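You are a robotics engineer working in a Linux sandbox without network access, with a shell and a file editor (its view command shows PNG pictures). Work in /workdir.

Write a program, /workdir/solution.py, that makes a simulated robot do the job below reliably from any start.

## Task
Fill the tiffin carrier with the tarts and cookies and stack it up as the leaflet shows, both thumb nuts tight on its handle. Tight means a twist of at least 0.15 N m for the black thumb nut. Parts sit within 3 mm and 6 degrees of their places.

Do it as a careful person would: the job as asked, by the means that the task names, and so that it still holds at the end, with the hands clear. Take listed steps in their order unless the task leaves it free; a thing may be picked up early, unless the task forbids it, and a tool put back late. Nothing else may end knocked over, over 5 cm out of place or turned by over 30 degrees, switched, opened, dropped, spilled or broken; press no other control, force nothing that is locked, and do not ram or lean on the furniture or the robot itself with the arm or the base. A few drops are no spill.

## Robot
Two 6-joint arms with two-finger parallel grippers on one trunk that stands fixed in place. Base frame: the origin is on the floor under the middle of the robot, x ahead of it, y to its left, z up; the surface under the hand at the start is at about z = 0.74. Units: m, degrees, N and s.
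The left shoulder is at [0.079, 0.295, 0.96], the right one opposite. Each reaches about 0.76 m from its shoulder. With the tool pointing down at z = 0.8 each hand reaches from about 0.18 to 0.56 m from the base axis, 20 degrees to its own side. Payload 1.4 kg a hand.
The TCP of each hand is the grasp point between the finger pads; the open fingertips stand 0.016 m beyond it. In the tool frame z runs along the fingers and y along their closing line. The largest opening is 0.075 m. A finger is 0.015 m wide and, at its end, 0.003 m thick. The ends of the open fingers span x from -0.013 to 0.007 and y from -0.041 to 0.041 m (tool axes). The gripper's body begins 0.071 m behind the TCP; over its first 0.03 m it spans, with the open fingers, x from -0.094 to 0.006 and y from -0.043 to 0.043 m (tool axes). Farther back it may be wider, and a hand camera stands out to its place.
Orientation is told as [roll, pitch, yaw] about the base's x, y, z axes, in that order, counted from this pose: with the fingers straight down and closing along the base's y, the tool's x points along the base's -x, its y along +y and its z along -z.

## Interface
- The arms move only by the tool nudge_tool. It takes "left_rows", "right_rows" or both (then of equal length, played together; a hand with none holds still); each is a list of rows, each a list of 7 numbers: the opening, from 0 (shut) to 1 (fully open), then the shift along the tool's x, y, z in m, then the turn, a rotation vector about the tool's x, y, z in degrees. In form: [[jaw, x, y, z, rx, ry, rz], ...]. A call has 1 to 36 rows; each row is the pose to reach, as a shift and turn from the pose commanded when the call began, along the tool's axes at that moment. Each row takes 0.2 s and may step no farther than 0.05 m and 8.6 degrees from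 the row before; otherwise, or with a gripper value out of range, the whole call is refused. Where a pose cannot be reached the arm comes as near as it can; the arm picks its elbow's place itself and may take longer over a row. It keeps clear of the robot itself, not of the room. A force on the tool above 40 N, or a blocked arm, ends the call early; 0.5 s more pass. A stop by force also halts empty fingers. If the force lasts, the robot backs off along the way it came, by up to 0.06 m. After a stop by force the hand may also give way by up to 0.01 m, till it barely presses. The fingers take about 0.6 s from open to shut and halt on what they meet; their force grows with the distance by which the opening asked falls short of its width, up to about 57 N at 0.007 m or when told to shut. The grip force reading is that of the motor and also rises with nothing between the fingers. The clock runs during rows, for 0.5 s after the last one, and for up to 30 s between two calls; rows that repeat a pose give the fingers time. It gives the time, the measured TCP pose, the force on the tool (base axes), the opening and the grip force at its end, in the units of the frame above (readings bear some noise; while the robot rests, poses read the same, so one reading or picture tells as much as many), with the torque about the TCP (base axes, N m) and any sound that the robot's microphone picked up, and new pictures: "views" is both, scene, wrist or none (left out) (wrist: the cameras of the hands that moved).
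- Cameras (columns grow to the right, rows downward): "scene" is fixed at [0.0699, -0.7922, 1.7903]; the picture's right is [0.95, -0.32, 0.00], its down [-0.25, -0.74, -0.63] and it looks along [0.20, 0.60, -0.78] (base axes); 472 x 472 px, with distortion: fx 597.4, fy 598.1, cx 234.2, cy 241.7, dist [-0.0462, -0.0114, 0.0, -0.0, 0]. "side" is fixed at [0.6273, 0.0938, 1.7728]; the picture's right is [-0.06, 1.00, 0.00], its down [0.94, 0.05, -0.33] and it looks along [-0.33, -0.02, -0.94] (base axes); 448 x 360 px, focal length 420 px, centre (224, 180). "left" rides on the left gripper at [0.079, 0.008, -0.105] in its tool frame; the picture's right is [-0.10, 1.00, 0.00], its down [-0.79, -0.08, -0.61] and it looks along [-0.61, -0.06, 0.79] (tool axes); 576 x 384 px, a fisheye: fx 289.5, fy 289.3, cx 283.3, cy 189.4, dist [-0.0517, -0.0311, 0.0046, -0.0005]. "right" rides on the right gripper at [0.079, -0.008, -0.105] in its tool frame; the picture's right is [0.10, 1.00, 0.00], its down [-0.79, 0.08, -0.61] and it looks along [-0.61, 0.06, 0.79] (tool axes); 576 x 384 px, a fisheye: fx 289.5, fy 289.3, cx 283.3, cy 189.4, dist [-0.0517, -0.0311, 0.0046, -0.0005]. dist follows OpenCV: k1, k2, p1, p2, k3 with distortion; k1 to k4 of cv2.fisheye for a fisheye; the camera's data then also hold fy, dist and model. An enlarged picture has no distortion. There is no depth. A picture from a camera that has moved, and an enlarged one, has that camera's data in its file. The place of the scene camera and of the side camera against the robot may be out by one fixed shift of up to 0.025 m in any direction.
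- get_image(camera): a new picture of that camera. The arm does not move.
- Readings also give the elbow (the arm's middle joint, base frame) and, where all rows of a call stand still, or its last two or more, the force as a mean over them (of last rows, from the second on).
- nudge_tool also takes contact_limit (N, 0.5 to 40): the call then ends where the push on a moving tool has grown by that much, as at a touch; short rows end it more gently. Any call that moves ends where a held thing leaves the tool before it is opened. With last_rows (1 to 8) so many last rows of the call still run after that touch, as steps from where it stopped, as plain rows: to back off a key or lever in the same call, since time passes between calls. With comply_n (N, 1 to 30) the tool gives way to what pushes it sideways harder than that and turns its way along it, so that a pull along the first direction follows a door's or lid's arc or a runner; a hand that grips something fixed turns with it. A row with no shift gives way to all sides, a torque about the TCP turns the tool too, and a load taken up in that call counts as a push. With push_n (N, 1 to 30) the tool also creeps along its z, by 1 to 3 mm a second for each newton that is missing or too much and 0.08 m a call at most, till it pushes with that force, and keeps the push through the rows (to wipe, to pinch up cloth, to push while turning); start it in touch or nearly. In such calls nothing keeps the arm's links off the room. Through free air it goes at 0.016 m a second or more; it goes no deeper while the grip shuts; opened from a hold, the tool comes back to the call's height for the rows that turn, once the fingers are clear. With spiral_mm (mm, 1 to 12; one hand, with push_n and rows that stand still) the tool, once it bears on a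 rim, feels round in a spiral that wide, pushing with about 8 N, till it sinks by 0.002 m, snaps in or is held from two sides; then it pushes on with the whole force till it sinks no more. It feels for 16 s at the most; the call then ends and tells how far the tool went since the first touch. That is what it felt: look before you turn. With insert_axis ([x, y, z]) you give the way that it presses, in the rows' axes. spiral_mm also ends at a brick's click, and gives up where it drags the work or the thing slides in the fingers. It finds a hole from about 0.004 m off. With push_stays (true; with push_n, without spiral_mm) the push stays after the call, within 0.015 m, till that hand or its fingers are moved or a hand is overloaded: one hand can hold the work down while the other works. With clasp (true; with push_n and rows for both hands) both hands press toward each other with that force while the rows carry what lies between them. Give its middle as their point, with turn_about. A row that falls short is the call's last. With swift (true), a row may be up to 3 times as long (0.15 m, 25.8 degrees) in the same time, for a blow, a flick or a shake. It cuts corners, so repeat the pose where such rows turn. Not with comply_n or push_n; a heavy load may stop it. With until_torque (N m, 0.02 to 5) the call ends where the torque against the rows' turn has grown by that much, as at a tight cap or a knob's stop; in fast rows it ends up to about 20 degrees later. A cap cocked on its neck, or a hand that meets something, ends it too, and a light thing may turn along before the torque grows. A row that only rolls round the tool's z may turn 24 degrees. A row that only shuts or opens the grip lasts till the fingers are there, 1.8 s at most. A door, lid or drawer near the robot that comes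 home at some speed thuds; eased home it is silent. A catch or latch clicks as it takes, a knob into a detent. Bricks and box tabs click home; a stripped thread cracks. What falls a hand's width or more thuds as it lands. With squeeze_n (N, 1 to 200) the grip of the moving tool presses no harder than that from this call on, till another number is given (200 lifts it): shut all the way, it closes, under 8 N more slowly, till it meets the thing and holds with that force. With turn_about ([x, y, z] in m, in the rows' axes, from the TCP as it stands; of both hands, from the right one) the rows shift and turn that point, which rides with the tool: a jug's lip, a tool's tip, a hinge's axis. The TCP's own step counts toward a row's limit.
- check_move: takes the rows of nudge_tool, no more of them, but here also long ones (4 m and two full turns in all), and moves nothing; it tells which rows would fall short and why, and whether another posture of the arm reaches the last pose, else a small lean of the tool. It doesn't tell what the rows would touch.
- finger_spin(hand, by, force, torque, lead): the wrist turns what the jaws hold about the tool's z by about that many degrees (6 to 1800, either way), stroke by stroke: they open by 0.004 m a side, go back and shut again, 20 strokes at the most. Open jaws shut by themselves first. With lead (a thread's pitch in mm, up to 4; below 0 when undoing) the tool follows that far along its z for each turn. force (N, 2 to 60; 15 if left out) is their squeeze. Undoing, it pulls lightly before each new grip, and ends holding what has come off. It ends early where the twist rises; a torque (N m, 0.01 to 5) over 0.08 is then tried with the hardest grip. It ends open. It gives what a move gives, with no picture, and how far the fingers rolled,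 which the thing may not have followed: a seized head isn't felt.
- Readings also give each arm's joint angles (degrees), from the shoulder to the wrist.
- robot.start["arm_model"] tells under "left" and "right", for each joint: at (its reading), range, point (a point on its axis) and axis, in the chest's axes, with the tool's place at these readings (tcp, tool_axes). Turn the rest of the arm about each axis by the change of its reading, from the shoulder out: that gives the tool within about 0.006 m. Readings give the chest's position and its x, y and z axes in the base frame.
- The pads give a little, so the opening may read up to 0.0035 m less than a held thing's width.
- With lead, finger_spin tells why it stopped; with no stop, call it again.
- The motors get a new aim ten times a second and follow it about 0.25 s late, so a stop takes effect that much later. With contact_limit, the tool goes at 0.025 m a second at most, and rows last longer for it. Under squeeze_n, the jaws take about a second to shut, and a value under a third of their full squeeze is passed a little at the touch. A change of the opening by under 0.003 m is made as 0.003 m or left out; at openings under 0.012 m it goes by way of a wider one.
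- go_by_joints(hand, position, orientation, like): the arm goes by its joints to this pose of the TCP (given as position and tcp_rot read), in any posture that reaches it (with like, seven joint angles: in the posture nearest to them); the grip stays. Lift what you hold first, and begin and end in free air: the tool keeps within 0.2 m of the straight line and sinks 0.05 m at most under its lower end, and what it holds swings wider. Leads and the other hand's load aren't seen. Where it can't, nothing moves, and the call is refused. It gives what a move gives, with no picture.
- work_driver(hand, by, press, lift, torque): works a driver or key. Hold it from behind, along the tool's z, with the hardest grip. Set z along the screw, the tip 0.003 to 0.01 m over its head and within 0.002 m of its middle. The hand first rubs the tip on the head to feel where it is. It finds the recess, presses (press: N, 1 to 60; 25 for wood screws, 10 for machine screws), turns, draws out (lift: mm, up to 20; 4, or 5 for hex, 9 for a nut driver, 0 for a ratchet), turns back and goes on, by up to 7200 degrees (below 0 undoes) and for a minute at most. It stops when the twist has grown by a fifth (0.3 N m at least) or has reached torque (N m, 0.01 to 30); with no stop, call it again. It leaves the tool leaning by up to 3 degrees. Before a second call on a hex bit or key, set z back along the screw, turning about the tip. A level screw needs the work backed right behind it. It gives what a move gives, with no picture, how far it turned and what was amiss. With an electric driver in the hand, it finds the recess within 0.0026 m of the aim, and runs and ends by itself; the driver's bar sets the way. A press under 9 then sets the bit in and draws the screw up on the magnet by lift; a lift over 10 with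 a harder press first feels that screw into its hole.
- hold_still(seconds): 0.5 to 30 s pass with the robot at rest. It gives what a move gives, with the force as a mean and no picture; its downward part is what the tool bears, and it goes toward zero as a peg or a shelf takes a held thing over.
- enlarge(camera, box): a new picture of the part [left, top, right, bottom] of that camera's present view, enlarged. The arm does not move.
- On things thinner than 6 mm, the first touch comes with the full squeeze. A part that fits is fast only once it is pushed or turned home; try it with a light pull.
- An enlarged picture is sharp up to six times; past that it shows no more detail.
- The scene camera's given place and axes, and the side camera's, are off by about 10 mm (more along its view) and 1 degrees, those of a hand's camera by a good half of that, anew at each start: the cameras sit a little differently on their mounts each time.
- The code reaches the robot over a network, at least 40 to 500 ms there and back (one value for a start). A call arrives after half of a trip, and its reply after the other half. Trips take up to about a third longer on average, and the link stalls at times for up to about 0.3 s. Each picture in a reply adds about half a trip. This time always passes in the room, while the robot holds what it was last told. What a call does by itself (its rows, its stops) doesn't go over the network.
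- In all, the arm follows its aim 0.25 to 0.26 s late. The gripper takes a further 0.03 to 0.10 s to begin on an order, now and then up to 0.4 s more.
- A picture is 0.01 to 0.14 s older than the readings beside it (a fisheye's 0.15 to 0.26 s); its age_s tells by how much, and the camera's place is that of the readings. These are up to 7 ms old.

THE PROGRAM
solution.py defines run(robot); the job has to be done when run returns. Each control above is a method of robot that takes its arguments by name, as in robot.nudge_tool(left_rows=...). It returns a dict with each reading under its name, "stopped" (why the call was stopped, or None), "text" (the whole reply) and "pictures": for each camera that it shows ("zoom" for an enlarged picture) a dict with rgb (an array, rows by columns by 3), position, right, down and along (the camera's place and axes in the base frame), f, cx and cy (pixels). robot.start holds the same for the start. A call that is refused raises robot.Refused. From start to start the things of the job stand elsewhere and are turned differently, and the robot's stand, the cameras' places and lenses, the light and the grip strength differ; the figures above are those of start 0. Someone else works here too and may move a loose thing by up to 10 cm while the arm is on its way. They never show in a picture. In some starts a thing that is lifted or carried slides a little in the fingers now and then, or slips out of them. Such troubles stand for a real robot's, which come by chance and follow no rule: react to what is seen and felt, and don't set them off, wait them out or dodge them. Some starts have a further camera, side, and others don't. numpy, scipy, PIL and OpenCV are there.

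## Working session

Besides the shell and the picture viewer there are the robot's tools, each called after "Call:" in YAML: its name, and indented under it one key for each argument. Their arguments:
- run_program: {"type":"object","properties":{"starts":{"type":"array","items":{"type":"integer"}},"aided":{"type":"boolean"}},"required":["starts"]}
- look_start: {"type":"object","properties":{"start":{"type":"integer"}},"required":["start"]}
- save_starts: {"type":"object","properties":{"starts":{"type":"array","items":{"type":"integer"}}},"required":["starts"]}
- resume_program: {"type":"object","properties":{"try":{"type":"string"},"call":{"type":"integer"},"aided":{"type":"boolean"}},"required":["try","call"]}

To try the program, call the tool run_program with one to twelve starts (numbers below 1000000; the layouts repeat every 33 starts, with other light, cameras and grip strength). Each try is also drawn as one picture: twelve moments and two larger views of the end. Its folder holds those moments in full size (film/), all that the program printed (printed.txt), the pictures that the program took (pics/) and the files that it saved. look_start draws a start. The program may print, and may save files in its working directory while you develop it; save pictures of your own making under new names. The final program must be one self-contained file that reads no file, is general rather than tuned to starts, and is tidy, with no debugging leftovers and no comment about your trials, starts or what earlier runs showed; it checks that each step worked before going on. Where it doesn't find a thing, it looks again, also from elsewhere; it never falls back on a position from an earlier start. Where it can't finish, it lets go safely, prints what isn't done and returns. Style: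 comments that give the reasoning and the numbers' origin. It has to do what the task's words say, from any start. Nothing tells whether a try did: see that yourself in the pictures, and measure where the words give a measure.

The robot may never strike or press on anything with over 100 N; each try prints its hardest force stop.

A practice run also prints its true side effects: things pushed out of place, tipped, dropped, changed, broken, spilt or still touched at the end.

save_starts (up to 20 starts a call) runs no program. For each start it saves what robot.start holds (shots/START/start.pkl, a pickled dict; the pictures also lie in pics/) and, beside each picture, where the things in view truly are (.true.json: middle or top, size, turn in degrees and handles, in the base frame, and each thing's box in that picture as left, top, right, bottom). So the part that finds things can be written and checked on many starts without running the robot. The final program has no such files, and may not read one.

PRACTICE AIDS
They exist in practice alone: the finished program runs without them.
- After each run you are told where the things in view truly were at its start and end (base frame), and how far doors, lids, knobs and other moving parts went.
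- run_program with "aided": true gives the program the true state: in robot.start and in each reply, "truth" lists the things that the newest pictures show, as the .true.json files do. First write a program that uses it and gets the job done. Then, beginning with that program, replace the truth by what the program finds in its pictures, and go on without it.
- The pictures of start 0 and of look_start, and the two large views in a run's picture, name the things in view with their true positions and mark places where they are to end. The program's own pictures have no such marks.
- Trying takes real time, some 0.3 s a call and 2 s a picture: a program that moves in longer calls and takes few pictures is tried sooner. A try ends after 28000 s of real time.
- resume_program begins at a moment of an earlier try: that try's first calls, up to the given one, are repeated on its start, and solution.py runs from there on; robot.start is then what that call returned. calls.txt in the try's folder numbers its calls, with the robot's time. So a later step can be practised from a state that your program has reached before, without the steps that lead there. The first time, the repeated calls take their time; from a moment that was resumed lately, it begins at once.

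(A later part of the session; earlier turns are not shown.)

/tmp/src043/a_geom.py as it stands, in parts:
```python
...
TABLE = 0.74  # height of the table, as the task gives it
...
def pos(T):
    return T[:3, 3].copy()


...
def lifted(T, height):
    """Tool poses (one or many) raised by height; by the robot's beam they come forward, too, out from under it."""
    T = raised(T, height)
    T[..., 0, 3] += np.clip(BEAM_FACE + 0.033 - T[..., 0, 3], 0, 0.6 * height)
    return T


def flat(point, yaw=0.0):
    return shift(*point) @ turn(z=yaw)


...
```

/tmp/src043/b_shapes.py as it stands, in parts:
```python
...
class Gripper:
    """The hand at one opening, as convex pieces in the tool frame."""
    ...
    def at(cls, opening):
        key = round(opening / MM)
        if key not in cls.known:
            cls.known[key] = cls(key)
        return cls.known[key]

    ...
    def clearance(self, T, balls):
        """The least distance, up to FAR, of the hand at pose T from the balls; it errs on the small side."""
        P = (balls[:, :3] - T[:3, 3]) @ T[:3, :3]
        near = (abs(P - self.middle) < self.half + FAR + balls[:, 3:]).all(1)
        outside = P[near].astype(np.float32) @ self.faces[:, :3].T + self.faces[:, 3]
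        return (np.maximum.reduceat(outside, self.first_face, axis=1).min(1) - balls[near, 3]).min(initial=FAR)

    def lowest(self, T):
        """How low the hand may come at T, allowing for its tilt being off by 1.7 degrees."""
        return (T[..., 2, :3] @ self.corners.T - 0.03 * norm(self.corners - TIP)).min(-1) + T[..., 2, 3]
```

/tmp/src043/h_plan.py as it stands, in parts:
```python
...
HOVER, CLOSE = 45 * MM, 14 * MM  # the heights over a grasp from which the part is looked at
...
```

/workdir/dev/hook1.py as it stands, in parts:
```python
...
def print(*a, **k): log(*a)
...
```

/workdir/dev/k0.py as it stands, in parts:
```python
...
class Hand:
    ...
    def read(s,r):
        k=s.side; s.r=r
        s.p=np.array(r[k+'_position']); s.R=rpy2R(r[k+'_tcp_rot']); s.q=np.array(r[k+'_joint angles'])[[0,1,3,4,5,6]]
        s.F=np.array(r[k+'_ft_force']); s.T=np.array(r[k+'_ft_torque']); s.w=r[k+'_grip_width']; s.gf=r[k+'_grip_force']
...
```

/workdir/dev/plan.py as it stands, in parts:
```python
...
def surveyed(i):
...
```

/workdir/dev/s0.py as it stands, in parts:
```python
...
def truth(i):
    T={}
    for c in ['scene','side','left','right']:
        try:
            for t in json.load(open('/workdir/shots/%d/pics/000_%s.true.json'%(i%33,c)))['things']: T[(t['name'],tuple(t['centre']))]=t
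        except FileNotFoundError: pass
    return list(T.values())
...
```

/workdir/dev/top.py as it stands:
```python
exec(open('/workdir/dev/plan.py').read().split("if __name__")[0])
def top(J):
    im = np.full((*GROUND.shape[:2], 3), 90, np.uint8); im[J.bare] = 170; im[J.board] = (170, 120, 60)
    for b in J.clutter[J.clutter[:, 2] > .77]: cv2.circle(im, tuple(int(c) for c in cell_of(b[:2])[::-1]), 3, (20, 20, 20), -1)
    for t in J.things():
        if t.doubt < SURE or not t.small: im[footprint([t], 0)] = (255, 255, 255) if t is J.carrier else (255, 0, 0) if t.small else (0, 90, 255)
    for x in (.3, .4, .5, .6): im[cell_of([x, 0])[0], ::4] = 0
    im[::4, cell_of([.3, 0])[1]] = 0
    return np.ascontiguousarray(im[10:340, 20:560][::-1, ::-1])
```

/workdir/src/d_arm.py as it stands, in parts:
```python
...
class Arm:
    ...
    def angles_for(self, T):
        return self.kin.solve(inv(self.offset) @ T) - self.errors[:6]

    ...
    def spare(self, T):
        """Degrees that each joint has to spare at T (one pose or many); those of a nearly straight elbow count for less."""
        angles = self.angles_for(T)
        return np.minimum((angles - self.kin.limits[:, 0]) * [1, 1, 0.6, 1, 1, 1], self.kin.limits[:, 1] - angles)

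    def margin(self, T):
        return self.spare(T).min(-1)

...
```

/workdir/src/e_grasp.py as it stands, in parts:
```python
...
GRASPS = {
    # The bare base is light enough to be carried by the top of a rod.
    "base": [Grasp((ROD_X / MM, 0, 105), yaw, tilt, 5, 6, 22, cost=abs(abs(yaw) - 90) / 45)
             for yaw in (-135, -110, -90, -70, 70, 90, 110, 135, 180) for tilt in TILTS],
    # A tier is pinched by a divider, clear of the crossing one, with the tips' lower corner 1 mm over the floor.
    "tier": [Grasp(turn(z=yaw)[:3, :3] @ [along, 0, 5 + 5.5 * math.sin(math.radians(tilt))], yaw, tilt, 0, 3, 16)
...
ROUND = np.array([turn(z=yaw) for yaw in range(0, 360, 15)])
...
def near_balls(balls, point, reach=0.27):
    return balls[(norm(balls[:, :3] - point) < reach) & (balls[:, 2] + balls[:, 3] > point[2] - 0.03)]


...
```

```bash
cd /workdir; cat > /tmp/t3.py <<'EOF'
exec(open('/workdir/dev/top.py').read())
J = surveyed(27)
for a in J.arms: a.snags = []
print([(t.name, (pos(t.T) * 1000).round().tolist()) for t in J.loose if t.small and t.T[0, 3] > .58])
print([(t['name'], t['centre']) for t in truth(27) if t['centre'][0] > .58])
t = [t for t in J.loose if t.name == 'cashew' and t.T[0, 3] > .69][0]
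J.loose = [t] + [x for x in J.loose if x.name in ('nut', 'handle')]; J.carrier.T = flat([.42, .136, TABLE], 90)
balls = near_balls(J.balls(t), pos(t.T))
for arm in J.arms:
    print(arm.side, arm.errors.round(3))
    for g in GRASPS['pastry']:
        P = t.T @ ROUND @ g.T; hand = Gripper.at(g.opening)
        for T in P:
            if 40 < float(yt(T).split()[-1]) < 62 and arm.margin(T) > -4 and hand.lowest(T) > TABLE - .005:
                print('  ', yt(T), 'elbow %.0f %.0f low %.1f room %.1f' % (arm.angles_for(T)[2], arm.angles_for(lifted(T, HOVER))[2], (hand.lowest(T) - TABLE) * 1000, hand.clearance(T, balls) * 1000), arm.spare(T).round(), g.cost)
EOF
OMP_NUM_THREADS=1 python /tmp/t3.py
```

```text
[('nut', [641.0, 85.0, 740.0]), ('chocolate', [646.0, 213.0, 740.0]), ('chocolate', [696.0, 147.0, 740.0]), ('cashew', [633.0, 7.0, 740.0]), ('cashew', [706.0, 11.0, 740.0]), ('nut', [784.0, -70.0, 740.0]), ('chocolate', [812.0, -408.0, 740.0]), ('chocolate', [602.0, 660.0, 740.0])]
[('chocolate tart', [0.644, 0.215, 0.751]), ('chocolate tart', [0.695, 0.149, 0.751]), ('pink tiffin tier', [0.648, 0.518, 0.755]), ('cashew cookie', [0.632, 0.009, 0.751]), ('cashew cookie', [0.705, 0.014, 0.751])]
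left [ 0.17 -0.17 -0.3  -3.91 -0.71  1.36 -0.   -0.   -0.  ]
   yaw -5 tilt 42 elbow 14 14 low 2.0 room 20.0 [148.  29.  -4.  49.  78. 101.] 0.4
   yaw 10 tilt 42 elbow 14 14 low 2.0 room 20.0 [146.  29.  -4.  45.  67.  87.] 0.4
   yaw 25 tilt 42 elbow 14 14 low 2.0 room 20.0 [144.  29.  -4.  38.  58.  72.] 0.4
   yaw 40 tilt 42 elbow 14 14 low 2.0 room 20.0 [143.  30.  -4.  28.  50.  55.] 0.4
   yaw 55 tilt 42 elbow 14 14 low 2.0 room 20.0 [142.  30.  -4.  16.  46.  35.] 0.4
   yaw 70 tilt 42 elbow 14 14 low 2.0 room 20.0 [142.  30.  -4.   2.  45.  15.] 0.4
   yaw -110 tilt 42 elbow 14 14 low 2.0 room 20.0 [156.  30.  -4.  -3.  47.  23.] 0.4
   yaw -95 tilt 42 elbow 14 14 low 2.0 room 20.0 [156.  30.  -4.  10.  46.  43.] 0.4
   yaw -80 tilt 42 elbow 14 14 low 2.0 room 20.0 [156.  30.  -4.  24.  49.  62.] 0.4
   yaw -65 tilt 42 elbow 14 14 low 2.0 room 20.0 [155.  30.  -4.  35.  56.  80.] 0.4
   yaw -50 tilt 42 elbow 14 14 low 2.0 room 20.0 [154.  29.  -4.  43.  64.  96.] 0.4
   yaw -35 tilt 42 elbow 14 14 low 2.0 room 20.0 [152.  29.  -4.  48.  75. 110.] 0.4
   yaw -20 tilt 42 elbow 14 14 low 2.0 room 20.0 [150.  29.  -4.  50.  86. 113.] 0.4
   yaw 0 tilt 42 elbow 14 14 low 4.4 room 20.0 [146.  29.  -4.  45.  70.  98.] 0.0
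   yaw 15 tilt 42 elbow 14 14 low 4.4 room 20.0 [144.  29.  -4.  39.  60.  84.] 0.0
   yaw 30 tilt 42 elbow 14 14 low 4.4 room 20.0 [143.  30.  -4.  30.  52.  67.] 0.0
   yaw 45 tilt 42 elbow 14 14 low 4.4 room 20.0 [143.  30.  -4.  18.  47.  48.] 0.0
   yaw 60 tilt 42 elbow 14 14 low 4.4 room 20.0 [142.  30.  -4.   5.  45.  28.] 0.0
   yaw -105 tilt 42 elbow 14 14 low 4.4 room 20.0 [156.  30.  -4.   8.  47.  30.] 0.0
   yaw -90 tilt 42 elbow 14 14 low 4.4 room 20.0 [156.  30.  -4.  21.  49.  50.] 0.0
   yaw -75 tilt 42 elbow 14 14 low 4.4 room 20.0 [155.  30.  -4.  32.  55.  68.] 0.0
   yaw -60 tilt 42 elbow 14 14 low 4.4 room 20.0 [153.  29.  -4.  41.  63.  84.] 0.0
   yaw -45 tilt 42 elbow 14 14 low 4.4 room 20.0 [152.  29.  -4.  46.  73.  99.] 0.0
   yaw -30 tilt 42 elbow 14 14 low 4.4 room 20.0 [150.  29.  -4.  49.  84. 112.] 0.0
   yaw -15 tilt 42 elbow 14 14 low 4.4 room 20.0 [148.  29.  -4.  48.  80. 112.] 0.0
   yaw 5 tilt 42 elbow 14 14 low 2.0 room 20.0 [144.  29.  -4.  41.  61.  96.] 0.4
   yaw 20 tilt 42 elbow 14 14 low 2.0 room 20.0 [143.  30.  -4.  33.  53.  80.] 0.4
   yaw 35 tilt 42 elbow 14 14 low 2.0 room 20.0 [142.  30.  -4.  21.  47.  61.] 0.4
   yaw 50 tilt 42 elbow 14 14 low 2.0 room 20.0 [142.  30.  -4.   8.  45.  41.] 0.4
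   yaw -115 tilt 42 elbow 14 14 low 2.0 room 20.0 [156.  30.  -4.   5.  46.  16.] 0.4
   yaw -100 tilt 42 elbow 14 14 low 2.0 room 20.0 [156.  30.  -4.  18.  48.  37.] 0.4
   yaw -85 tilt 42 elbow 14 14 low 2.0 room 20.0 [155.  30.  -4.  31.  53.  56.] 0.4
   yaw -70 tilt 42 elbow 14 14 low 2.0 room 20.0 [154.  29.  -4.  40.  61.  73.] 0.4
   yaw -55 tilt 42 elbow 14 14 low 2.0 room 20.0 [152.  29.  -4.  46.  71.  88.] 0.4
   yaw -40 tilt 42 elbow 14 14 low 2.0 room 20.0 [150.  29.  -4.  49.  82. 101.] 0.4
   yaw -25 tilt 42 elbow 14 14 low 2.0 room 20.0 [148.  29.  -4.  49.  82. 113.] 0.4
   yaw -10 tilt 42 elbow 14 14 low 2.0 room 20.0 [146.  29.  -4.  47.  71. 110.] 0.4
   yaw -6 tilt 47 elbow 14 14 low 2.2 room 14.9 [148.  27.  -4.  55.  76. 102.] 0.4
   yaw 9 tilt 47 elbow 14 14 low 2.2 room 11.7 [145.  28.  -4.  51.  64.  89.] 0.4
   yaw 24 tilt 47 elbow 14 14 low 2.2 room 11.5 [143.  28.  -4.  43.  54.  74.] 0.4
   yaw 39 tilt 47 elbow 14 14 low 2.2 room 11.4 [142.  29.  -4.  31.  45.  56.] 0.4
   yaw 54 tilt 47 elbow 14 14 low 2.2 room 11.6 [141.  29.  -4.  16.  41.  35.] 0.4
   yaw 69 tilt 47 elbow 14 14 low 2.2 room 20.0 [141.  29.  -4.  -0.  40.  13.] 0.4
   yaw -111 tilt 47 elbow 14 14 low 2.2 room 20.0 [157.  29.  -4.  -4.  42.  20.] 0.4
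   yaw -96 tilt 47 elbow 14 14 low 2.2 room 20.0 [157.  29.  -4.  12.  41.  42.] 0.4
   yaw -81 tilt 47 elbow 14 14 low 2.2 room 20.0 [157.  29.  -4.  28.  45.  63.] 0.4
   yaw -66 tilt 47 elbow 14 14 low 2.2 room 20.0 [156.  29.  -4.  40.  52.  82.] 0.4
   yaw -51 tilt 47 elbow 14 14 low 2.2 room 20.0 [154.  28.  -4.  49.  62.  97.] 0.4
   yaw -36 tilt 47 elbow 14 14 low 2.2 room 20.0 [152.  28.  -4.  54.  74. 110.] 0.4
   yaw -21 tilt 47 elbow 14 14 low 2.2 room 19.6 [150.  27.  -4.  56.  87. 114.] 0.4
   yaw 0 tilt 47 elbow 14 14 low 4.3 room 15.7 [145.  28.  -4.  51.  67. 100.] 0.0
   yaw 15 tilt 47 elbow 14 14 low 4.3 room 15.7 [144.  28.  -4.  45.  56.  85.] 0.0
   yaw 30 tilt 47 elbow 14 14 low 4.3 room 15.7 [142.  29.  -4.  34.  48.  69.] 0.0
   yaw 45 tilt 47 elbow 14 14 low 4.3 room 15.7 [141.  29.  -4.  20.  42.  48.] 0.0
   yaw 60 tilt 47 elbow 14 14 low 4.3 room 15.8 [141.  29.  -4.   4.  40.  27.] 0.0
   yaw -105 tilt 47 elbow 14 14 low 4.3 room 20.0 [157.  30.  -4.   7.  42.  28.] 0.0
   yaw -90 tilt 47 elbow 14 14 low 4.3 room 20.0 [157.  29.  -4.  23.  44.  50.] 0.0
   yaw -75 tilt 47 elbow 14 14 low 4.3 room 20.0 [156.  29.  -4.  37.  51.  70.] 0.0
   yaw -60 tilt 47 elbow 14 14 low 4.3 room 20.0 [154.  28.  -4.  46.  60.  86.] 0.0
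   yaw -45 tilt 47 elbow 14 14 low 4.3 room 20.0 [152.  28.  -4.  52.  71. 100.] 0.0
   yaw -30 tilt 47 elbow 14 14 low 4.3 room 20.0 [150.  28.  -4.  55.  84. 112.] 0.0
   yaw -15 tilt 47 elbow 14 14 low 4.3 room 15.8 [148.  28.  -4.  55.  80. 112.] 0.0
   yaw 6 tilt 47 elbow 14 14 low 2.2 room 11.4 [144.  28.  -4.  47.  59.  97.] 0.4
   yaw 21 tilt 47 elbow 14 14 low 2.2 room 11.5 [142.  29.  -4.  38.  49.  81.] 0.4
   yaw 36 tilt 47 elbow 14 14 low 2.2 room 11.4 [141.  29.  -4.  24.  43.  61.] 0.4
   yaw 51 tilt 47 elbow 14 14 low 2.2 room 16.1 [141.  29.  -4.   9.  40.  40.] 0.4
   yaw -114 tilt 47 elbow 14 14 low 2.2 room 20.0 [157.  29.  -4.   3.  41.  15.] 0.4
   yaw -99 tilt 47 elbow 14 14 low 2.2 room 20.0 [157.  29.  -4.  19.  43.  37.] 0.4
   yaw -84 tilt 47 elbow 14 14 low 2.2 room 20.0 [156.  29.  -4.  34.  48.  58.] 0.4
   yaw -69 tilt 47 elbow 14 14 low 2.2 room 20.0 [154.  28.  -4.  45.  57.  75.] 0.4
   yaw -54 tilt 47 elbow 14 14 low 2.2 room 20.0 [153.  28.  -4.  52.  68.  89.] 0.4
   yaw -39 tilt 47 elbow 14 14 low 2.2 room 20.0 [150.  27.  -4.  55.  80. 102.] 0.4
   yaw -24 tilt 47 elbow 14 14 low 2.2 room 13.3 [148.  27.  -4.  56.  83. 113.] 0.4
   yaw -9 tilt 47 elbow 14 14 low 2.2 room 11.6 [146.  28.  -4.  53.  70. 110.] 0.4
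   yaw -5 tilt 50 elbow 14 14 low 5.3 room 7.5 [146.  27.  -4.  57.  70. 105.] 6
   yaw 10 tilt 50 elbow 14 14 low 5.3 room 7.5 [144.  27.  -4.  51.  58.  91.] 6
   yaw 25 tilt 50 elbow 14 14 low 5.3 room 7.5 [142.  28.  -4.  41.  48.  76.] 6
   yaw 40 tilt 50 elbow 14 14 low 5.3 room 7.5 [141.  29.  -4.  27.  40.  56.] 6
   yaw 55 tilt 50 elbow 14 14 low 5.3 room 7.5 [141.  29.  -4.   9.  37.  33.] 6
   yaw -110 tilt 50 elbow 14 14 low 5.3 room 20.0 [158.  29.  -4.   1.  39.  20.] 6
   yaw -95 tilt 50 elbow 14 14 low 5.3 room 20.0 [158.  29.  -4.  19.  40.  43.] 6
   yaw -80 tilt 50 elbow 14 14 low 5.3 room 20.0 [157.  29.  -4.  35.  45.  64.] 6
   yaw -65 tilt 50 elbow 14 14 low 5.3 room 20.0 [155.  28.  -4.  47.  54.  82.] 6
   yaw -50 tilt 50 elbow 14 14 low 5.3 room 20.0 [153.  27.  -4.  54.  66.  96.] 6
   yaw -35 tilt 50 elbow 14 14 low 5.3 room 20.0 [151.  27.  -4.  58.  79. 108.] 6
   yaw -20 tilt 50 elbow 14 14 low 5.3 room 10.3 [148.  27.  -4.  59.  84. 116.] 6
   yaw -5 tilt 53 elbow 14 14 low 4.0 room 0.6 [146.  26.  -4.  60.  69. 105.] 12
   yaw 10 tilt 53 elbow 14 14 low 4.0 room 0.7 [143.  27.  -4.  54.  56.  93.] 12
   yaw 25 tilt 53 elbow 14 14 low 4.0 room 0.7 [141.  28.  -4.  44.  45.  77.] 12
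   yaw 40 tilt 53 elbow 14 14 low 4.0 room 0.7 [140.  28.  -4.  29.  38.  56.] 12
   yaw 55 tilt 53 elbow 14 14 low 4.0 room 2.8 [140.  29.  -4.   9.  34.  32.] 12
   yaw -110 tilt 53 elbow 14 14 low 4.0 room 20.0 [158.  29.  -4.   0.  36.  18.] 12
   yaw -95 tilt 53 elbow 14 14 low 4.0 room 20.0 [158.  29.  -4.  20.  37.  43.] 12
   yaw -80 tilt 53 elbow 14 14 low 4.0 room 20.0 [157.  28.  -4.  38.  43.  65.] 12
   yaw -65 tilt 53 elbow 14 14 low 4.0 room 20.0 [156.  27.  -4.  50.  52.  83.] 12
   yaw -50 tilt 53 elbow 14 14 low 4.0 room 20.0 [154.  26.  -4.  58.  65.  97.] 12
   yaw -35 tilt 53 elbow 14 14 low 4.0 room 20.0 [151.  26.  -4.  62.  78. 109.] 12
   yaw -20 tilt 53 elbow 14 14 low 4.0 room 5.8 [148.  26.  -4.  63.  83. 116.] 12
   yaw -5 tilt 55 elbow 14 14 low 0.7 room -2.0 [145.  26.  -4.  63.  69. 106.] 18
   yaw 10 tilt 55 elbow 14 14 low 0.7 room -2.3 [143.  26.  -4.  57.  55.  93.] 18
   yaw 25 tilt 55 elbow 14 14 low 0.7 room -2.2 [141.  27.  -4.  46.  44.  78.] 18
   yaw 40 tilt 55 elbow 14 14 low 0.7 room -2.4 [140.  28.  -4.  30.  36.  57.] 18
   yaw 55 tilt 55 elbow 14 14 low 0.7 room 2.8 [139.  29.  -4.   9.  32.  31.] 18
   yaw -110 tilt 55 elbow 14 14 low 0.7 room 20.0 [159.  29.  -4.  -1.  34.  17.] 18
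   yaw -95 tilt 55 elbow 14 14 low 0.7 room 20.0 [159.  29.  -4.  20.  35.  43.] 18
   yaw -80 tilt 55 elbow 14 14 low 0.7 room 20.0 [158.  28.  -4.  39.  41.  66.] 18
   yaw -65 tilt 55 elbow 14 14 low 0.7 room 20.0 [156.  27.  -4.  53.  51.  84.] 18
   yaw -50 tilt 55 elbow 14 14 low 0.7 room 20.0 [154.  26.  -4.  60.  64.  98.] 18
   yaw -35 tilt 55 elbow 14 14 low 0.7 room 20.0 [151.  26.  -4.  64.  78. 109.] 18
   yaw -20 tilt 55 elbow 14 14 low 0.7 room 4.8 [148.  25.  -4.  65.  83. 117.] 18
   yaw -5 tilt 55 elbow 14 14 low 1.2 room -1.9 [145.  26.  -4.  63.  69. 106.] 26
   yaw 10 tilt 55 elbow 14 14 low 1.2 room -1.8 [143.  26.  -4.  57.  55.  93.] 26
   yaw 25 tilt 55 elbow 14 14 low 1.2 room -1.9 [141.  27.  -4.  46.  44.  77.] 26
   yaw 40 tilt 55 elbow 14 14 low 1.2 room -1.9 [140.  28.  -4.  29.  35.  56.] 26
   yaw 55 tilt 55 elbow 14 14 low 1.2 room 1.3 [139.  29.  -4.   8.  32.  31.] 26
   yaw -110 tilt 55 elbow 14 14 low 1.2 room 20.0 [159.  29.  -4.  -1.  34.  16.] 26
   yaw -95 tilt 55 elbow 14 14 low 1.2 room 20.0 [159.  29.  -4.  20.  35.  42.] 26
   yaw -80 tilt 55 elbow 14 14 low 1.2 room 20.0 [158.  28.  -4.  39.  41.  66.] 26
   yaw -65 tilt 55 elbow 14 14 low 1.2 room 20.0 [157.  27.  -4.  52.  51.  84.] 26
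   yaw -50 tilt 55 elbow 14 14 low 1.2 room 20.0 [154.  26.  -4.  60.  64.  98.] 26
   yaw -35 tilt 55 elbow 14 14 low 1.2 room 20.0 [151.  26.  -4.  64.  78. 109.] 26
   yaw -20 tilt 55 elbow 14 14 low 1.2 room 5.8 [148.  26.  -4.  65.  83. 117.] 26
   yaw 0 tilt 50 elbow 14 14 low 5.3 room 7.9 [145.  27.  -4.  55.  66. 100.] 6
   yaw 15 tilt 50 elbow 14 14 low 5.3 room 7.5 [143.  28.  -4.  48.  54.  86.] 6
   yaw 30 tilt 50 elbow 14 14 low 5.3 room 7.5 [142.  28.  -4.  37.  45.  69.] 6
   yaw 45 tilt 50 elbow 14 14 low 5.3 room 7.5 [141.  29.  -4.  21.  39.  48.] 6
   yaw 60 tilt 50 elbow 14 14 low 5.3 room 11.9 [141.  29.  -4.   3.  37.  25.] 6
   yaw -105 tilt 50 elbow 14 14 low 5.3 room 20.0 [158.  29.  -4.   7.  39.  27.] 6
   yaw -90 tilt 50 elbow 14 14 low 5.3 room 20.0 [157.  29.  -4.  25.  41.  50.] 6
   yaw -75 tilt 50 elbow 14 14 low 5.3 room 20.0 [156.  28.  -4.  40.  48.  71.] 6
   yaw -60 tilt 50 elbow 14 14 low 5.3 room 20.0 [155.  28.  -4.  50.  58.  87.] 6
   yaw -45 tilt 50 elbow 14 14 low 5.3 room 20.0 [153.  27.  -4.  56.  70. 100.] 6
   yaw -30 tilt 50 elbow 14 14 low 5.3 room 20.0 [150.  27.  -4.  59.  83. 112.] 6
   yaw -15 tilt 50 elbow 14 14 low 5.3 room 7.5 [148.  27.  -4.  58.  79. 112.] 6
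   yaw 0 tilt 53 elbow 14 14 low 4.0 room 1.3 [145.  26.  -4.  59.  65. 101.] 12
   yaw 15 tilt 53 elbow 14 14 low 4.0 room 0.6 [142.  27.  -4.  51.  52.  88.] 12
   yaw 30 tilt 53 elbow 14 14 low 4.0 room 0.6 [141.  28.  -4.  39.  42.  71.] 12
   yaw 45 tilt 53 elbow 14 14 low 4.0 room 0.8 [140.  29.  -4.  22.  36.  49.] 12
   yaw 60 tilt 53 elbow 14 14 low 4.0 room 11.9 [140.  29.  -4.   3.  34.  24.] 12
   yaw -105 tilt 53 elbow 14 14 low 4.0 room 20.0 [158.  29.  -4.   7.  36.  26.] 12
   yaw -90 tilt 53 elbow 14 14 low 4.0 room 20.0 [158.  29.  -4.  26.  38.  51.] 12
   yaw -75 tilt 53 elbow 14 14 low 4.0 room 20.0 [157.  28.  -4.  42.  46.  72.] 12
   yaw -60 tilt 53 elbow 14 14 low 4.0 room 20.0 [155.  27.  -4.  53.  56.  88.] 12
   yaw -45 tilt 53 elbow 14 14 low 4.0 room 20.0 [153.  26.  -4.  60.  69. 101.] 12
   yaw -30 tilt 53 elbow 14 14 low 4.0 room 20.0 [150.  26.  -4.  63.  83. 112.] 12
   yaw -15 tilt 53 elbow 14 14 low 4.0 room 1.5 [147.  26.  -4.  62.  79. 113.] 12
   yaw 0 tilt 55 elbow 14 14 low 0.7 room -1.8 [144.  26.  -4.  61.  64. 102.] 18
   yaw 15 tilt 55 elbow 14 14 low 0.7 room -2.3 [142.  27.  -4.  54.  51.  89.] 18
   yaw 30 tilt 55 elbow 14 14 low 0.7 room -2.3 [140.  28.  -4.  41.  41.  71.] 18
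   yaw 45 tilt 55 elbow 14 14 low 0.7 room -2.2 [140.  28.  -4.  23.  34.  49.] 18
   yaw 60 tilt 55 elbow 14 14 low 0.7 room 11.8 [139.  29.  -4.   2.  32.  23.] 18
   yaw -105 tilt 55 elbow 14 14 low 0.7 room 20.0 [159.  29.  -4.   6.  34.  25.] 18
   yaw -90 tilt 55 elbow 14 14 low 0.7 room 20.0 [159.  28.  -4.  27.  36.  51.] 18
   yaw -75 tilt 55 elbow 14 14 low 0.7 room 20.0 [157.  27.  -4.  44.  44.  73.] 18
   yaw -60 tilt 55 elbow 14 14 low 0.7 room 20.0 [156.  27.  -4.  56.  55.  89.] 18
   yaw -45 tilt 55 elbow 14 14 low 0.7 room 20.0 [153.  26.  -4.  62.  68. 102.] 18
   yaw -30 tilt 55 elbow 14 14 low 0.7 room 20.0 [150.  26.  -4.  65.  83. 113.] 18
   yaw -15 tilt 55 elbow 14 14 low 0.7 room -0.6 [147.  26.  -4.  65.  78. 113.] 18
   yaw 0 tilt 55 elbow 14 14 low 1.2 room -1.7 [144.  26.  -4.  61.  64. 102.] 26
   yaw 15 tilt 55 elbow 14 14 low 1.2 room -1.9 [142.  27.  -4.  54.  51.  88.] 26
   yaw 30 tilt 55 elbow 14 14 low 1.2 room -1.8 [140.  28.  -4.  41.  40.  71.] 26
   yaw 45 tilt 55 elbow 14 14 low 1.2 room -1.8 [139.  29.  -4.  23.  34.  48.] 26
   yaw 60 tilt 55 elbow 14 14 low 1.2 room 9.9 [139.  29.  -4.   1.  32.  22.] 26
   yaw -105 tilt 55 elbow 14 14 low 1.2 room 20.0 [159.  29.  -4.   6.  34.  25.] 26
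   yaw -90 tilt 55 elbow 14 14 low 1.2 room 20.0 [159.  28.  -4.  27.  36.  51.] 26
   yaw -75 tilt 55 elbow 14 14 low 1.2 room 20.0 [158.  28.  -4.  44.  44.  72.] 26
   yaw -60 tilt 55 elbow 14 14 low 1.2 room 20.0 [156.  27.  -4.  56.  55.  89.] 26
   yaw -45 tilt 55 elbow 14 14 low 1.2 room 20.0 [153.  26.  -4.  62.  68. 102.] 26
   yaw -30 tilt 55 elbow 14 14 low 1.2 room 20.0 [150.  26.  -4.  65.  83. 113.] 26
   yaw -15 tilt 55 elbow 14 14 low 1.2 room 0.5 [147.  26.  -4.  65.  78. 113.] 26
   yaw 5 tilt 50 elbow 14 14 low 5.3 room 7.5 [144.  27.  -4.  53.  62.  96.] 6
   yaw 20 tilt 50 elbow 14 14 low 5.3 room 7.5 [142.  28.  -4.  45.  51.  81.] 6
   yaw 35 tilt 50 elbow 14 14 low 5.3 room 7.5 [141.  29.  -4.  32.  42.  63.] 6
< truncated lines 177-291 >
...ow 14 14 low 4.3 room 20.0 [155.  29.  -4.  28.  43.  54.] 0.0
   yaw 105 tilt 47 elbow 14 14 low 4.3 room 20.0 [156.  29.  -4.  12.  40.  32.] 0.0
   yaw 120 tilt 47 elbow 14 14 low 4.3 room 19.0 [155.  29.  -4.  -3.  42.  11.] 0.0
   yaw -60 tilt 47 elbow 14 14 low 4.3 room 20.0 [140.  29.  -4.   6.  42.  23.] 0.0
   yaw -45 tilt 47 elbow 14 14 low 4.3 room 20.0 [140.  29.  -4.  22.  43.  45.] 0.0
   yaw -30 tilt 47 elbow 14 14 low 4.3 room 20.0 [141.  29.  -4.  37.  48.  65.] 0.0
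   yaw -15 tilt 47 elbow 14 14 low 4.3 room 15.8 [142.  28.  -4.  48.  57.  82.] 0.0
   yaw 6 tilt 47 elbow 14 14 low 2.2 room 11.4 [146.  27.  -4.  58.  77.  99.] 0.4
   yaw 21 tilt 47 elbow 14 14 low 2.2 room 11.5 [148.  27.  -4.  59.  87. 111.] 0.4
   yaw 36 tilt 47 elbow 14 14 low 2.2 room 11.4 [151.  27.  -4.  58.  74. 113.] 0.4
   yaw 51 tilt 47 elbow 14 14 low 2.2 room 16.1 [153.  28.  -4.  53.  62. 100.] 0.4
   yaw 66 tilt 47 elbow 14 14 low 2.2 room 20.0 [154.  28.  -4.  45.  52.  85.] 0.4
   yaw 81 tilt 47 elbow 14 14 low 2.2 room 20.0 [155.  29.  -4.  32.  44.  67.] 0.4
   yaw 96 tilt 47 elbow 14 14 low 2.2 room 20.0 [156.  29.  -4.  17.  40.  45.] 0.4
   yaw 111 tilt 47 elbow 14 14 low 2.2 room 20.0 [156.  29.  -4.   1.  40.  24.] 0.4
   yaw -69 tilt 47 elbow 14 14 low 2.2 room 20.0 [140.  29.  -4.   2.  42.   9.] 0.4
   yaw -54 tilt 47 elbow 14 14 low 2.2 room 20.0 [140.  29.  -4.  18.  42.  31.] 0.4
   yaw -39 tilt 47 elbow 14 14 low 2.2 room 20.0 [141.  29.  -4.  34.  46.  53.] 0.4
   yaw -24 tilt 47 elbow 14 14 low 2.2 room 13.3 [142.  28.  -4.  46.  54.  71.] 0.4
   yaw -9 tilt 47 elbow 14 14 low 2.2 room 11.6 [144.  28.  -4.  54.  65.  86.] 0.4
   yaw -5 tilt 50 elbow 14 14 low 5.3 room 7.5 [143.  27.  -4.  56.  62.  93.] 6
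   yaw 10 tilt 50 elbow 14 14 low 5.3 room 7.5 [145.  27.  -4.  61.  75. 106.] 6
   yaw 25 tilt 50 elbow 14 14 low 5.3 room 7.5 [148.  26.  -4.  63.  88. 117.] 6
   yaw 40 tilt 50 elbow 14 14 low 5.3 room 7.5 [150.  27.  -4.  61.  74. 107.] 6
   yaw 55 tilt 50 elbow 14 14 low 5.3 room 7.5 [153.  27.  -4.  56.  62.  95.] 6
   yaw 70 tilt 50 elbow 14 14 low 5.3 room 20.0 [154.  28.  -4.  48.  51.  80.] 6
   yaw 85 tilt 50 elbow 14 14 low 5.3 room 20.0 [156.  28.  -4.  35.  42.  61.] 6
   yaw 100 tilt 50 elbow 14 14 low 5.3 room 20.0 [156.  29.  -4.  18.  38.  39.] 6
   yaw 115 tilt 50 elbow 14 14 low 5.3 room 20.0 [156.  29.  -4.   1.  38.  16.] 6
   yaw -65 tilt 50 elbow 14 14 low 5.3 room 20.0 [139.  29.  -4.  -0.  39.  14.] 6
   yaw -50 tilt 50 elbow 14 14 low 5.3 room 20.0 [139.  29.  -4.  17.  39.  37.] 6
   yaw -35 tilt 50 elbow 14 14 low 5.3 room 20.0 [140.  29.  -4.  34.  43.  59.] 6
   yaw -20 tilt 50 elbow 14 14 low 5.3 room 10.3 [141.  28.  -4.  47.  51.  78.] 6
   yaw -5 tilt 53 elbow 14 14 low 4.0 room 0.6 [142.  26.  -4.  60.  61.  94.] 12
   yaw 10 tilt 53 elbow 14 14 low 4.0 room 0.7 [145.  26.  -4.  65.  74. 106.] 12
   yaw 25 tilt 53 elbow 14 14 low 4.0 room 0.7 [148.  26.  -4.  66.  88. 117.] 12
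   yaw 40 tilt 53 elbow 14 14 low 4.0 room 0.7 [151.  26.  -4.  65.  74. 108.] 12
   yaw 55 tilt 53 elbow 14 14 low 4.0 room 2.8 [153.  26.  -4.  60.  60.  96.] 12
   yaw 70 tilt 53 elbow 14 14 low 4.0 room 20.0 [155.  27.  -4.  51.  48.  81.] 12
   yaw 85 tilt 53 elbow 14 14 low 4.0 room 20.0 [156.  28.  -4.  37.  39.  62.] 12
   yaw 100 tilt 53 elbow 14 14 low 4.0 room 20.0 [157.  29.  -4.  19.  35.  39.] 12
   yaw 115 tilt 53 elbow 14 14 low 4.0 room 20.0 [157.  28.  -4.  -1.  35.  14.] 12
   yaw -65 tilt 53 elbow 14 14 low 4.0 room 20.0 [139.  28.  -4.  -2.  37.  12.] 12
   yaw -50 tilt 53 elbow 14 14 low 4.0 room 20.0 [138.  29.  -4.  17.  36.  36.] 12
   yaw -35 tilt 53 elbow 14 14 low 4.0 room 20.0 [139.  28.  -4.  36.  40.  60.] 12
   yaw -20 tilt 53 elbow 14 14 low 4.0 room 5.8 [140.  27.  -4.  51.  49.  79.] 12
   yaw -5 tilt 55 elbow 14 14 low 0.7 room -2.0 [142.  26.  -4.  62.  60.  95.] 18
   yaw 10 tilt 55 elbow 14 14 low 0.7 room -2.3 [145.  25.  -4.  67.  74. 107.] 18
   yaw 25 tilt 55 elbow 14 14 low 0.7 room -2.2 [148.  25.  -4.  69.  88. 117.] 18
   yaw 40 tilt 55 elbow 14 14 low 0.7 room -2.4 [151.  25.  -4.  67.  73. 108.] 18
   yaw 55 tilt 55 elbow 14 14 low 0.7 room 2.8 [153.  26.  -4.  63.  59.  96.] 18
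   yaw 70 tilt 55 elbow 14 14 low 0.7 room 20.0 [155.  27.  -4.  53.  47.  82.] 18
   yaw 85 tilt 55 elbow 14 14 low 0.7 room 20.0 [157.  28.  -4.  39.  38.  63.] 18
   yaw 100 tilt 55 elbow 14 14 low 0.7 room 20.0 [157.  28.  -4.  19.  33.  38.] 18
   yaw 115 tilt 55 elbow 14 14 low 0.7 room 20.0 [157.  28.  -4.  -2.  33.  13.] 18
   yaw -65 tilt 55 elbow 14 14 low 0.7 room 20.0 [138.  28.  -4.  -3.  35.  10.] 18
   yaw -50 tilt 55 elbow 14 14 low 0.7 room 20.0 [138.  28.  -4.  17.  34.  36.] 18
   yaw -35 tilt 55 elbow 14 14 low 0.7 room 20.0 [139.  28.  -4.  38.  39.  60.] 18
   yaw -20 tilt 55 elbow 14 14 low 0.7 room 4.8 [140.  27.  -4.  53.  48.  80.] 18
   yaw -5 tilt 55 elbow 14 14 low 1.2 room -1.9 [142.  26.  -4.  62.  60.  95.] 26
   yaw 10 tilt 55 elbow 14 14 low 1.2 room -1.8 [145.  25.  -4.  67.  74. 107.] 26
   yaw 25 tilt 55 elbow 24 24 low 1.2 room -1.9 [148.  30.   2.  74.  88. 117.] 26
   yaw 40 tilt 55 elbow 14 14 low 1.2 room -1.9 [151.  25.  -4.  67.  73. 108.] 26
   yaw 55 tilt 55 elbow 14 14 low 1.2 room 1.3 [154.  26.  -4.  62.  59.  96.] 26
   yaw 70 tilt 55 elbow 14 14 low 1.2 room 20.0 [156.  27.  -4.  53.  47.  82.] 26
   yaw 85 tilt 55 elbow 14 14 low 1.2 room 20.0 [157.  28.  -4.  38.  37.  62.] 26
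   yaw 100 tilt 55 elbow 14 14 low 1.2 room 20.0 [158.  28.  -4.  18.  33.  38.] 26
   yaw 115 tilt 55 elbow 14 14 low 1.2 room 20.0 [158.  28.  -4.  -3.  33.  12.] 26
   yaw -65 tilt 55 elbow 14 14 low 1.2 room 20.0 [138.  28.  -4.  -4.  35.  10.] 26
   yaw -50 tilt 55 elbow 14 14 low 1.2 room 20.0 [138.  29.  -4.  17.  34.  35.] 26
   yaw -35 tilt 55 elbow 14 14 low 1.2 room 20.0 [138.  28.  -4.  37.  38.  60.] 26
   yaw -20 tilt 55 elbow 14 14 low 1.2 room 5.8 [140.  27.  -4.  53.  48.  80.] 26
   yaw 0 tilt 50 elbow 14 14 low 5.3 room 7.9 [143.  27.  -4.  58.  66.  97.] 6
   yaw 15 tilt 50 elbow 14 14 low 5.3 room 7.5 [146.  27.  -4.  62.  79. 110.] 6
   yaw 30 tilt 50 elbow 14 14 low 5.3 room 7.5 [149.  26.  -4.  62.  83. 115.] 6
   yaw 45 tilt 50 elbow 14 14 low 5.3 room 7.5 [151.  27.  -4.  60.  70. 103.] 6
   yaw 60 tilt 50 elbow 14 14 low 5.3 room 11.9 [153.  27.  -4.  54.  58.  90.] 6
   yaw 75 tilt 50 elbow 14 14 low 5.3 room 20.0 [155.  28.  -4.  44.  47.  74.] 6
   yaw 90 tilt 50 elbow 14 14 low 5.3 room 20.0 [156.  29.  -4.  30.  40.  54.] 6
   yaw 105 tilt 50 elbow 14 14 low 5.3 room 20.0 [156.  29.  -4.  12.  37.  31.] 6
   yaw -60 tilt 50 elbow 14 14 low 5.3 room 20.0 [139.  29.  -4.   5.  39.  21.] 6
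   yaw -45 tilt 50 elbow 14 14 low 5.3 room 20.0 [139.  29.  -4.  23.  40.  44.] 6
   yaw -30 tilt 50 elbow 14 14 low 5.3 room 20.0 [140.  28.  -4.  39.  46.  66.] 6
   yaw -15 tilt 50 elbow 14 14 low 5.3 room 7.5 [141.  28.  -4.  51.  55.  83.] 6
   yaw 0 tilt 53 elbow 14 14 low 4.0 room 1.3 [143.  26.  -4.  62.  65.  98.] 12
   yaw 15 tilt 53 elbow 14 14 low 4.0 room 0.6 [146.  26.  -4.  66.  79. 110.] 12
   yaw 30 tilt 53 elbow 14 14 low 4.0 room 0.6 [149.  26.  -4.  66.  83. 115.] 12
   yaw 45 tilt 53 elbow 14 14 low 4.0 room 0.8 [151.  26.  -4.  64.  69. 104.] 12
   yaw 60 tilt 53 elbow 14 14 low 4.0 room 11.9 [154.  27.  -4.  58.  56.  91.] 12
   yaw 75 tilt 53 elbow 14 14 low 4.0 room 20.0 [156.  27.  -4.  47.  45.  75.] 12
   yaw 90 tilt 53 elbow 14 14 low 4.0 room 20.0 [157.  28.  -4.  31.  37.  55.] 12
   yaw 105 tilt 53 elbow 14 14 low 4.0 room 20.0 [157.  29.  -4.  12.  34.  30.] 12
   yaw -60 tilt 53 elbow 14 14 low 4.0 room 20.0 [138.  29.  -4.   4.  36.  20.] 12
   yaw -45 tilt 53 elbow 14 14 low 4.0 room 20.0 [139.  28.  -4.  24.  37.  44.] 12
   yaw -30 tilt 53 elbow 14 14 low 4.0 room 20.0 [139.  28.  -4.  42.  43.  67.] 12
   yaw -15 tilt 53 elbow 14 14 low 4.0 room 1.5 [141.  27.  -4.  54.  53.  84.] 12
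   yaw 0 tilt 55 elbow 14 14 low 0.7 room -1.8 [143.  26.  -4.  64.  64.  99.] 18
   yaw 15 tilt 55 elbow 14 14 low 0.7 room -2.3 [146.  25.  -4.  68.  78. 110.] 18
   yaw 30 tilt 55 elbow 14 14 low 0.7 room -2.3 [149.  25.  -4.  69.  83. 115.] 18
   yaw 45 tilt 55 elbow 14 14 low 0.7 room -2.2 [152.  25.  -4.  66.  68. 105.] 18
   yaw 60 tilt 55 elbow 14 14 low 0.7 room 11.8 [154.  26.  -4.  60.  55.  92.] 18
   yaw 75 tilt 55 elbow 14 14 low 0.7 room 20.0 [156.  27.  -4.  49.  43.  76.] 18
   yaw 90 tilt 55 elbow 14 14 low 0.7 room 20.0 [157.  28.  -4.  32.  35.  55.] 18
   yaw 105 tilt 55 elbow 14 14 low 0.7 room 20.0 [158.  28.  -4.  11.  32.  30.] 18
   yaw -60 tilt 55 elbow 14 14 low 0.7 room 20.0 [138.  28.  -4.   3.  34.  19.] 18
   yaw -45 tilt 55 elbow 14 14 low 0.7 room 20.0 [138.  28.  -4.  25.  35.  44.] 18
   yaw -30 tilt 55 elbow 14 14 low 0.7 room 20.0 [139.  28.  -4.  43.  41.  68.] 18
   yaw -15 tilt 55 elbow 14 14 low 0.7 room -0.6 [141.  26.  -4.  56.  51.  85.] 18
   yaw 0 tilt 55 elbow 14 14 low 1.2 room -1.7 [143.  26.  -4.  64.  64.  99.] 26
   yaw 15 tilt 55 elbow 14 14 low 1.2 room -1.9 [146.  25.  -4.  68.  78. 110.] 26
   yaw 30 tilt 55 elbow 22 22 low 1.2 room -1.8 [149.  29.   1.  73.  83. 115.] 26
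   yaw 45 tilt 55 elbow 14 14 low 1.2 room -1.8 [152.  26.  -4.  66.  68. 104.] 26
   yaw 60 tilt 55 elbow 14 14 low 1.2 room 9.9 [154.  26.  -4.  60.  55.  92.] 26
   yaw 75 tilt 55 elbow 14 14 low 1.2 room 20.0 [156.  27.  -4.  49.  43.  76.] 26
   yaw 90 tilt 55 elbow 14 14 low 1.2 room 20.0 [157.  28.  -4.  32.  35.  55.] 26
   yaw 105 tilt 55 elbow 14 14 low 1.2 room 20.0 [158.  29.  -4.  11.  32.  29.] 26
   yaw -60 tilt 55 elbow 14 14 low 1.2 room 20.0 [138.  28.  -4.   3.  34.  18.] 26
   yaw -45 tilt 55 elbow 14 14 low 1.2 room 20.0 [138.  28.  -4.  24.  35.  44.] 26
   yaw -30 tilt 55 elbow 14 14 low 1.2 room 20.0 [139.  28.  -4.  43.  41.  67.] 26
   yaw -15 tilt 55 elbow 14 14 low 1.2 room 0.5 [140.  27.  -4.  56.  51.  85.] 26
   yaw 5 tilt 50 elbow 14 14 low 5.3 room 7.5 [144.  27.  -4.  60.  71. 102.] 6
   yaw 20 tilt 50 elbow 14 14 low 5.3 room 7.5 [147.  26.  -4.  62.  84. 113.] 6
   yaw 35 tilt 50 elbow 14 14 low 5.3 room 7.5 [149.  27.  -4.  62.  79. 111.] 6
   yaw 50 tilt 50 elbow 14 14 low 5.3 room 7.5 [152.  27.  -4.  58.  66.  99.] 6
   yaw 65 tilt 50 elbow 14 14 low 5.3 room 20.0 [154.  27.  -4.  51.  54.  85.] 6
   yaw 80 tilt 50 elbow 14 14 low 5.3 room 20.0 [155.  28.  -4.  40.  45.  68.] 6
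   yaw 95 tilt 50 elbow 14 14 low 5.3 room 20.0 [156.  29.  -4.  24.  39.  47.] 6
   yaw 110 tilt 50 elbow 14 14 low 5.3 room 20.0 [156.  29.  -4.   6.  37.  24.] 6
   yaw -55 tilt 50 elbow 14 14 low 5.3 room 20.0 [139.  29.  -4.  11.  39.  29.] 6
   yaw -40 tilt 50 elbow 14 14 low 5.3 room 20.0 [139.  29.  -4.  29.  41.  52.] 6
   yaw -25 tilt 50 elbow 14 14 low 5.3 room 14.0 [140.  28.  -4.  44.  48.  72.] 6
   yaw -10 tilt 50 elbow 14 14 low 5.3 room 7.5 [142.  27.  -4.  54.  58.  88.] 6
   yaw 5 tilt 53 elbow 14 14 low 4.0 room 0.7 [144.  26.  -4.  64.  70. 102.] 12
   yaw 20 tilt 53 elbow 14 14 low 4.0 room 0.6 [147.  26.  -4.  66.  84. 114.] 12
   yaw 35 tilt 53 elbow 14 14 low 4.0 room 0.6 [150.  26.  -4.  66.  78. 112.] 12
   yaw 50 tilt 53 elbow 14 14 low 4.0 room 0.7 [152.  26.  -4.  62.  64. 100.] 12
   yaw 65 tilt 53 elbow 14 14 low 4.0 room 20.0 [154.  27.  -4.  55.  52.  86.] 12
   yaw 80 tilt 53 elbow 14 14 low 4.0 room 20.0 [156.  28.  -4.  42.  42.  69.] 12
   yaw 95 tilt 53 elbow 14 14 low 4.0 room 20.0 [157.  28.  -4.  25.  36.  47.] 12
   yaw 110 tilt 53 elbow 14 14 low 4.0 room 20.0 [157.  29.  -4.   5.  35.  22.] 12
   yaw -55 tilt 53 elbow 14 14 low 4.0 room 20.0 [138.  29.  -4.  11.  36.  28.] 12
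   yaw -40 tilt 53 elbow 14 14 low 4.0 room 20.0 [139.  28.  -4.  30.  38.  52.] 12
   yaw -25 tilt 53 elbow 14 14 low 4.0 room 14.0 [140.  27.  -4.  46.  46.  73.] 12
   yaw -10 tilt 53 elbow 14 14 low 4.0 room 0.6 [142.  27.  -4.  57.  57.  89.] 12
   yaw 5 tilt 55 elbow 14 14 low 0.7 room -2.3 [144.  26.  -4.  66.  69. 103.] 18
   yaw 20 tilt 55 elbow 14 14 low 0.7 room -2.3 [147.  25.  -4.  69.  83. 114.] 18
   yaw 35 tilt 55 elbow 14 14 low 0.7 room -2.3 [150.  25.  -4.  68.  78. 112.] 18
   yaw 50 tilt 55 elbow 14 14 low 0.7 room -2.3 [153.  26.  -4.  65.  64. 101.] 18
   yaw 65 tilt 55 elbow 14 14 low 0.7 room 20.0 [155.  26.  -4.  57.  51.  87.] 18
   yaw 80 tilt 55 elbow 14 14 low 0.7 room 20.0 [156.  27.  -4.  44.  40.  70.] 18
   yaw 95 tilt 55 elbow 14 14 low 0.7 room 20.0 [157.  28.  -4.  26.  34.  47.] 18
   yaw 110 tilt 55 elbow 14 14 low 0.7 room 20.0 [157.  28.  -4.   4.  33.  21.] 18
   yaw -55 tilt 55 elbow 14 14 low 0.7 room 20.0 [138.  28.  -4.  10.  34.  27.] 18
   yaw -40 tilt 55 elbow 14 14 low 0.7 room 20.0 [138.  28.  -4.  31.  36.  53.] 18
   yaw -25 tilt 55 elbow 14 14 low 0.7 room 14.0 [139.  27.  -4.  48.  44.  74.] 18
   yaw -10 tilt 55 elbow 14 14 low 0.7 room -1.9 [141.  26.  -4.  60.  56.  90.] 18
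   yaw 5 tilt 55 elbow 14 14 low 1.2 room -1.9 [144.  26.  -4.  66.  69. 103.] 26
   yaw 20 tilt 55 elbow 21 22 low 1.2 room -1.8 [147.  29.   1.  72.  83. 114.] 26
   yaw 35 tilt 55 elbow 14 14 low 1.2 room -1.9 [150.  25.  -4.  68.  78. 112.] 26
   yaw 50 tilt 55 elbow 14 14 low 1.2 room -1.7 [153.  26.  -4.  64.  63. 101.] 26
   yaw 65 tilt 55 elbow 14 14 low 1.2 room 20.0 [155.  27.  -4.  57.  51.  87.] 26
   yaw 80 tilt 55 elbow 14 14 low 1.2 room 20.0 [157.  28.  -4.  44.  40.  69.] 26
   yaw 95 tilt 55 elbow 14 14 low 1.2 room 20.0 [158.  28.  -4.  25.  34.  46.] 26
   yaw 110 tilt 55 elbow 14 14 low 1.2 room 20.0 [158.  28.  -4.   4.  33.  21.] 26
   yaw -55 tilt 55 elbow 14 14 low 1.2 room 20.0 [138.  29.  -4.  10.  34.  27.] 26
   yaw -40 tilt 55 elbow 14 14 low 1.2 room 20.0 [138.  28.  -4.  31.  36.  52.] 26
   yaw -25 tilt 55 elbow 14 14 low 1.2 room 14.3 [139.  27.  -4.  48.  44.  74.] 26
   yaw -10 tilt 55 elbow 14 14 low 1.2 room -1.8 [141.  26.  -4.  59.  55.  90.] 26
   yaw 0 tilt 55 elbow 14 14 low -4.6 room -6.2 [143.  25.  -4.  65.  64.  99.] 2.5
   yaw 15 tilt 55 elbow 14 14 low -4.6 room -6.9 [146.  25.  -4.  69.  78. 110.] 2.5
   yaw 30 tilt 55 elbow 14 14 low -4.6 room -6.9 [149.  25.  -4.  69.  83. 115.] 2.5
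   yaw 45 tilt 55 elbow 14 14 low -4.6 room -6.9 [152.  25.  -4.  67.  68. 105.] 2.5
   yaw 60 tilt 55 elbow 14 14 low -4.6 room 11.9 [154.  26.  -4.  61.  55.  92.] 2.5
   yaw 75 tilt 55 elbow 14 14 low -4.6 room 20.0 [156.  27.  -4.  50.  43.  76.] 2.5
   yaw 90 tilt 55 elbow 14 14 low -4.6 room 20.0 [157.  28.  -4.  33.  35.  55.] 2.5
   yaw 105 tilt 55 elbow 14 14 low -4.6 room 20.0 [157.  28.  -4.  12.  32.  30.] 2.5
   yaw -60 tilt 55 elbow 14 14 low -4.6 room 20.0 [138.  28.  -4.   4.  34.  19.] 2.5
   yaw -45 tilt 55 elbow 14 14 low -4.6 room 20.0 [138.  28.  -4.  25.  35.  45.] 2.5
   yaw -30 tilt 55 elbow 14 14 low -4.6 room 20.0 [139.  27.  -4.  44.  41.  68.] 2.5
   yaw -15 tilt 55 elbow 14 14 low -4.6 room -4.0 [141.  26.  -4.  57.  52.  85.] 2.5
```

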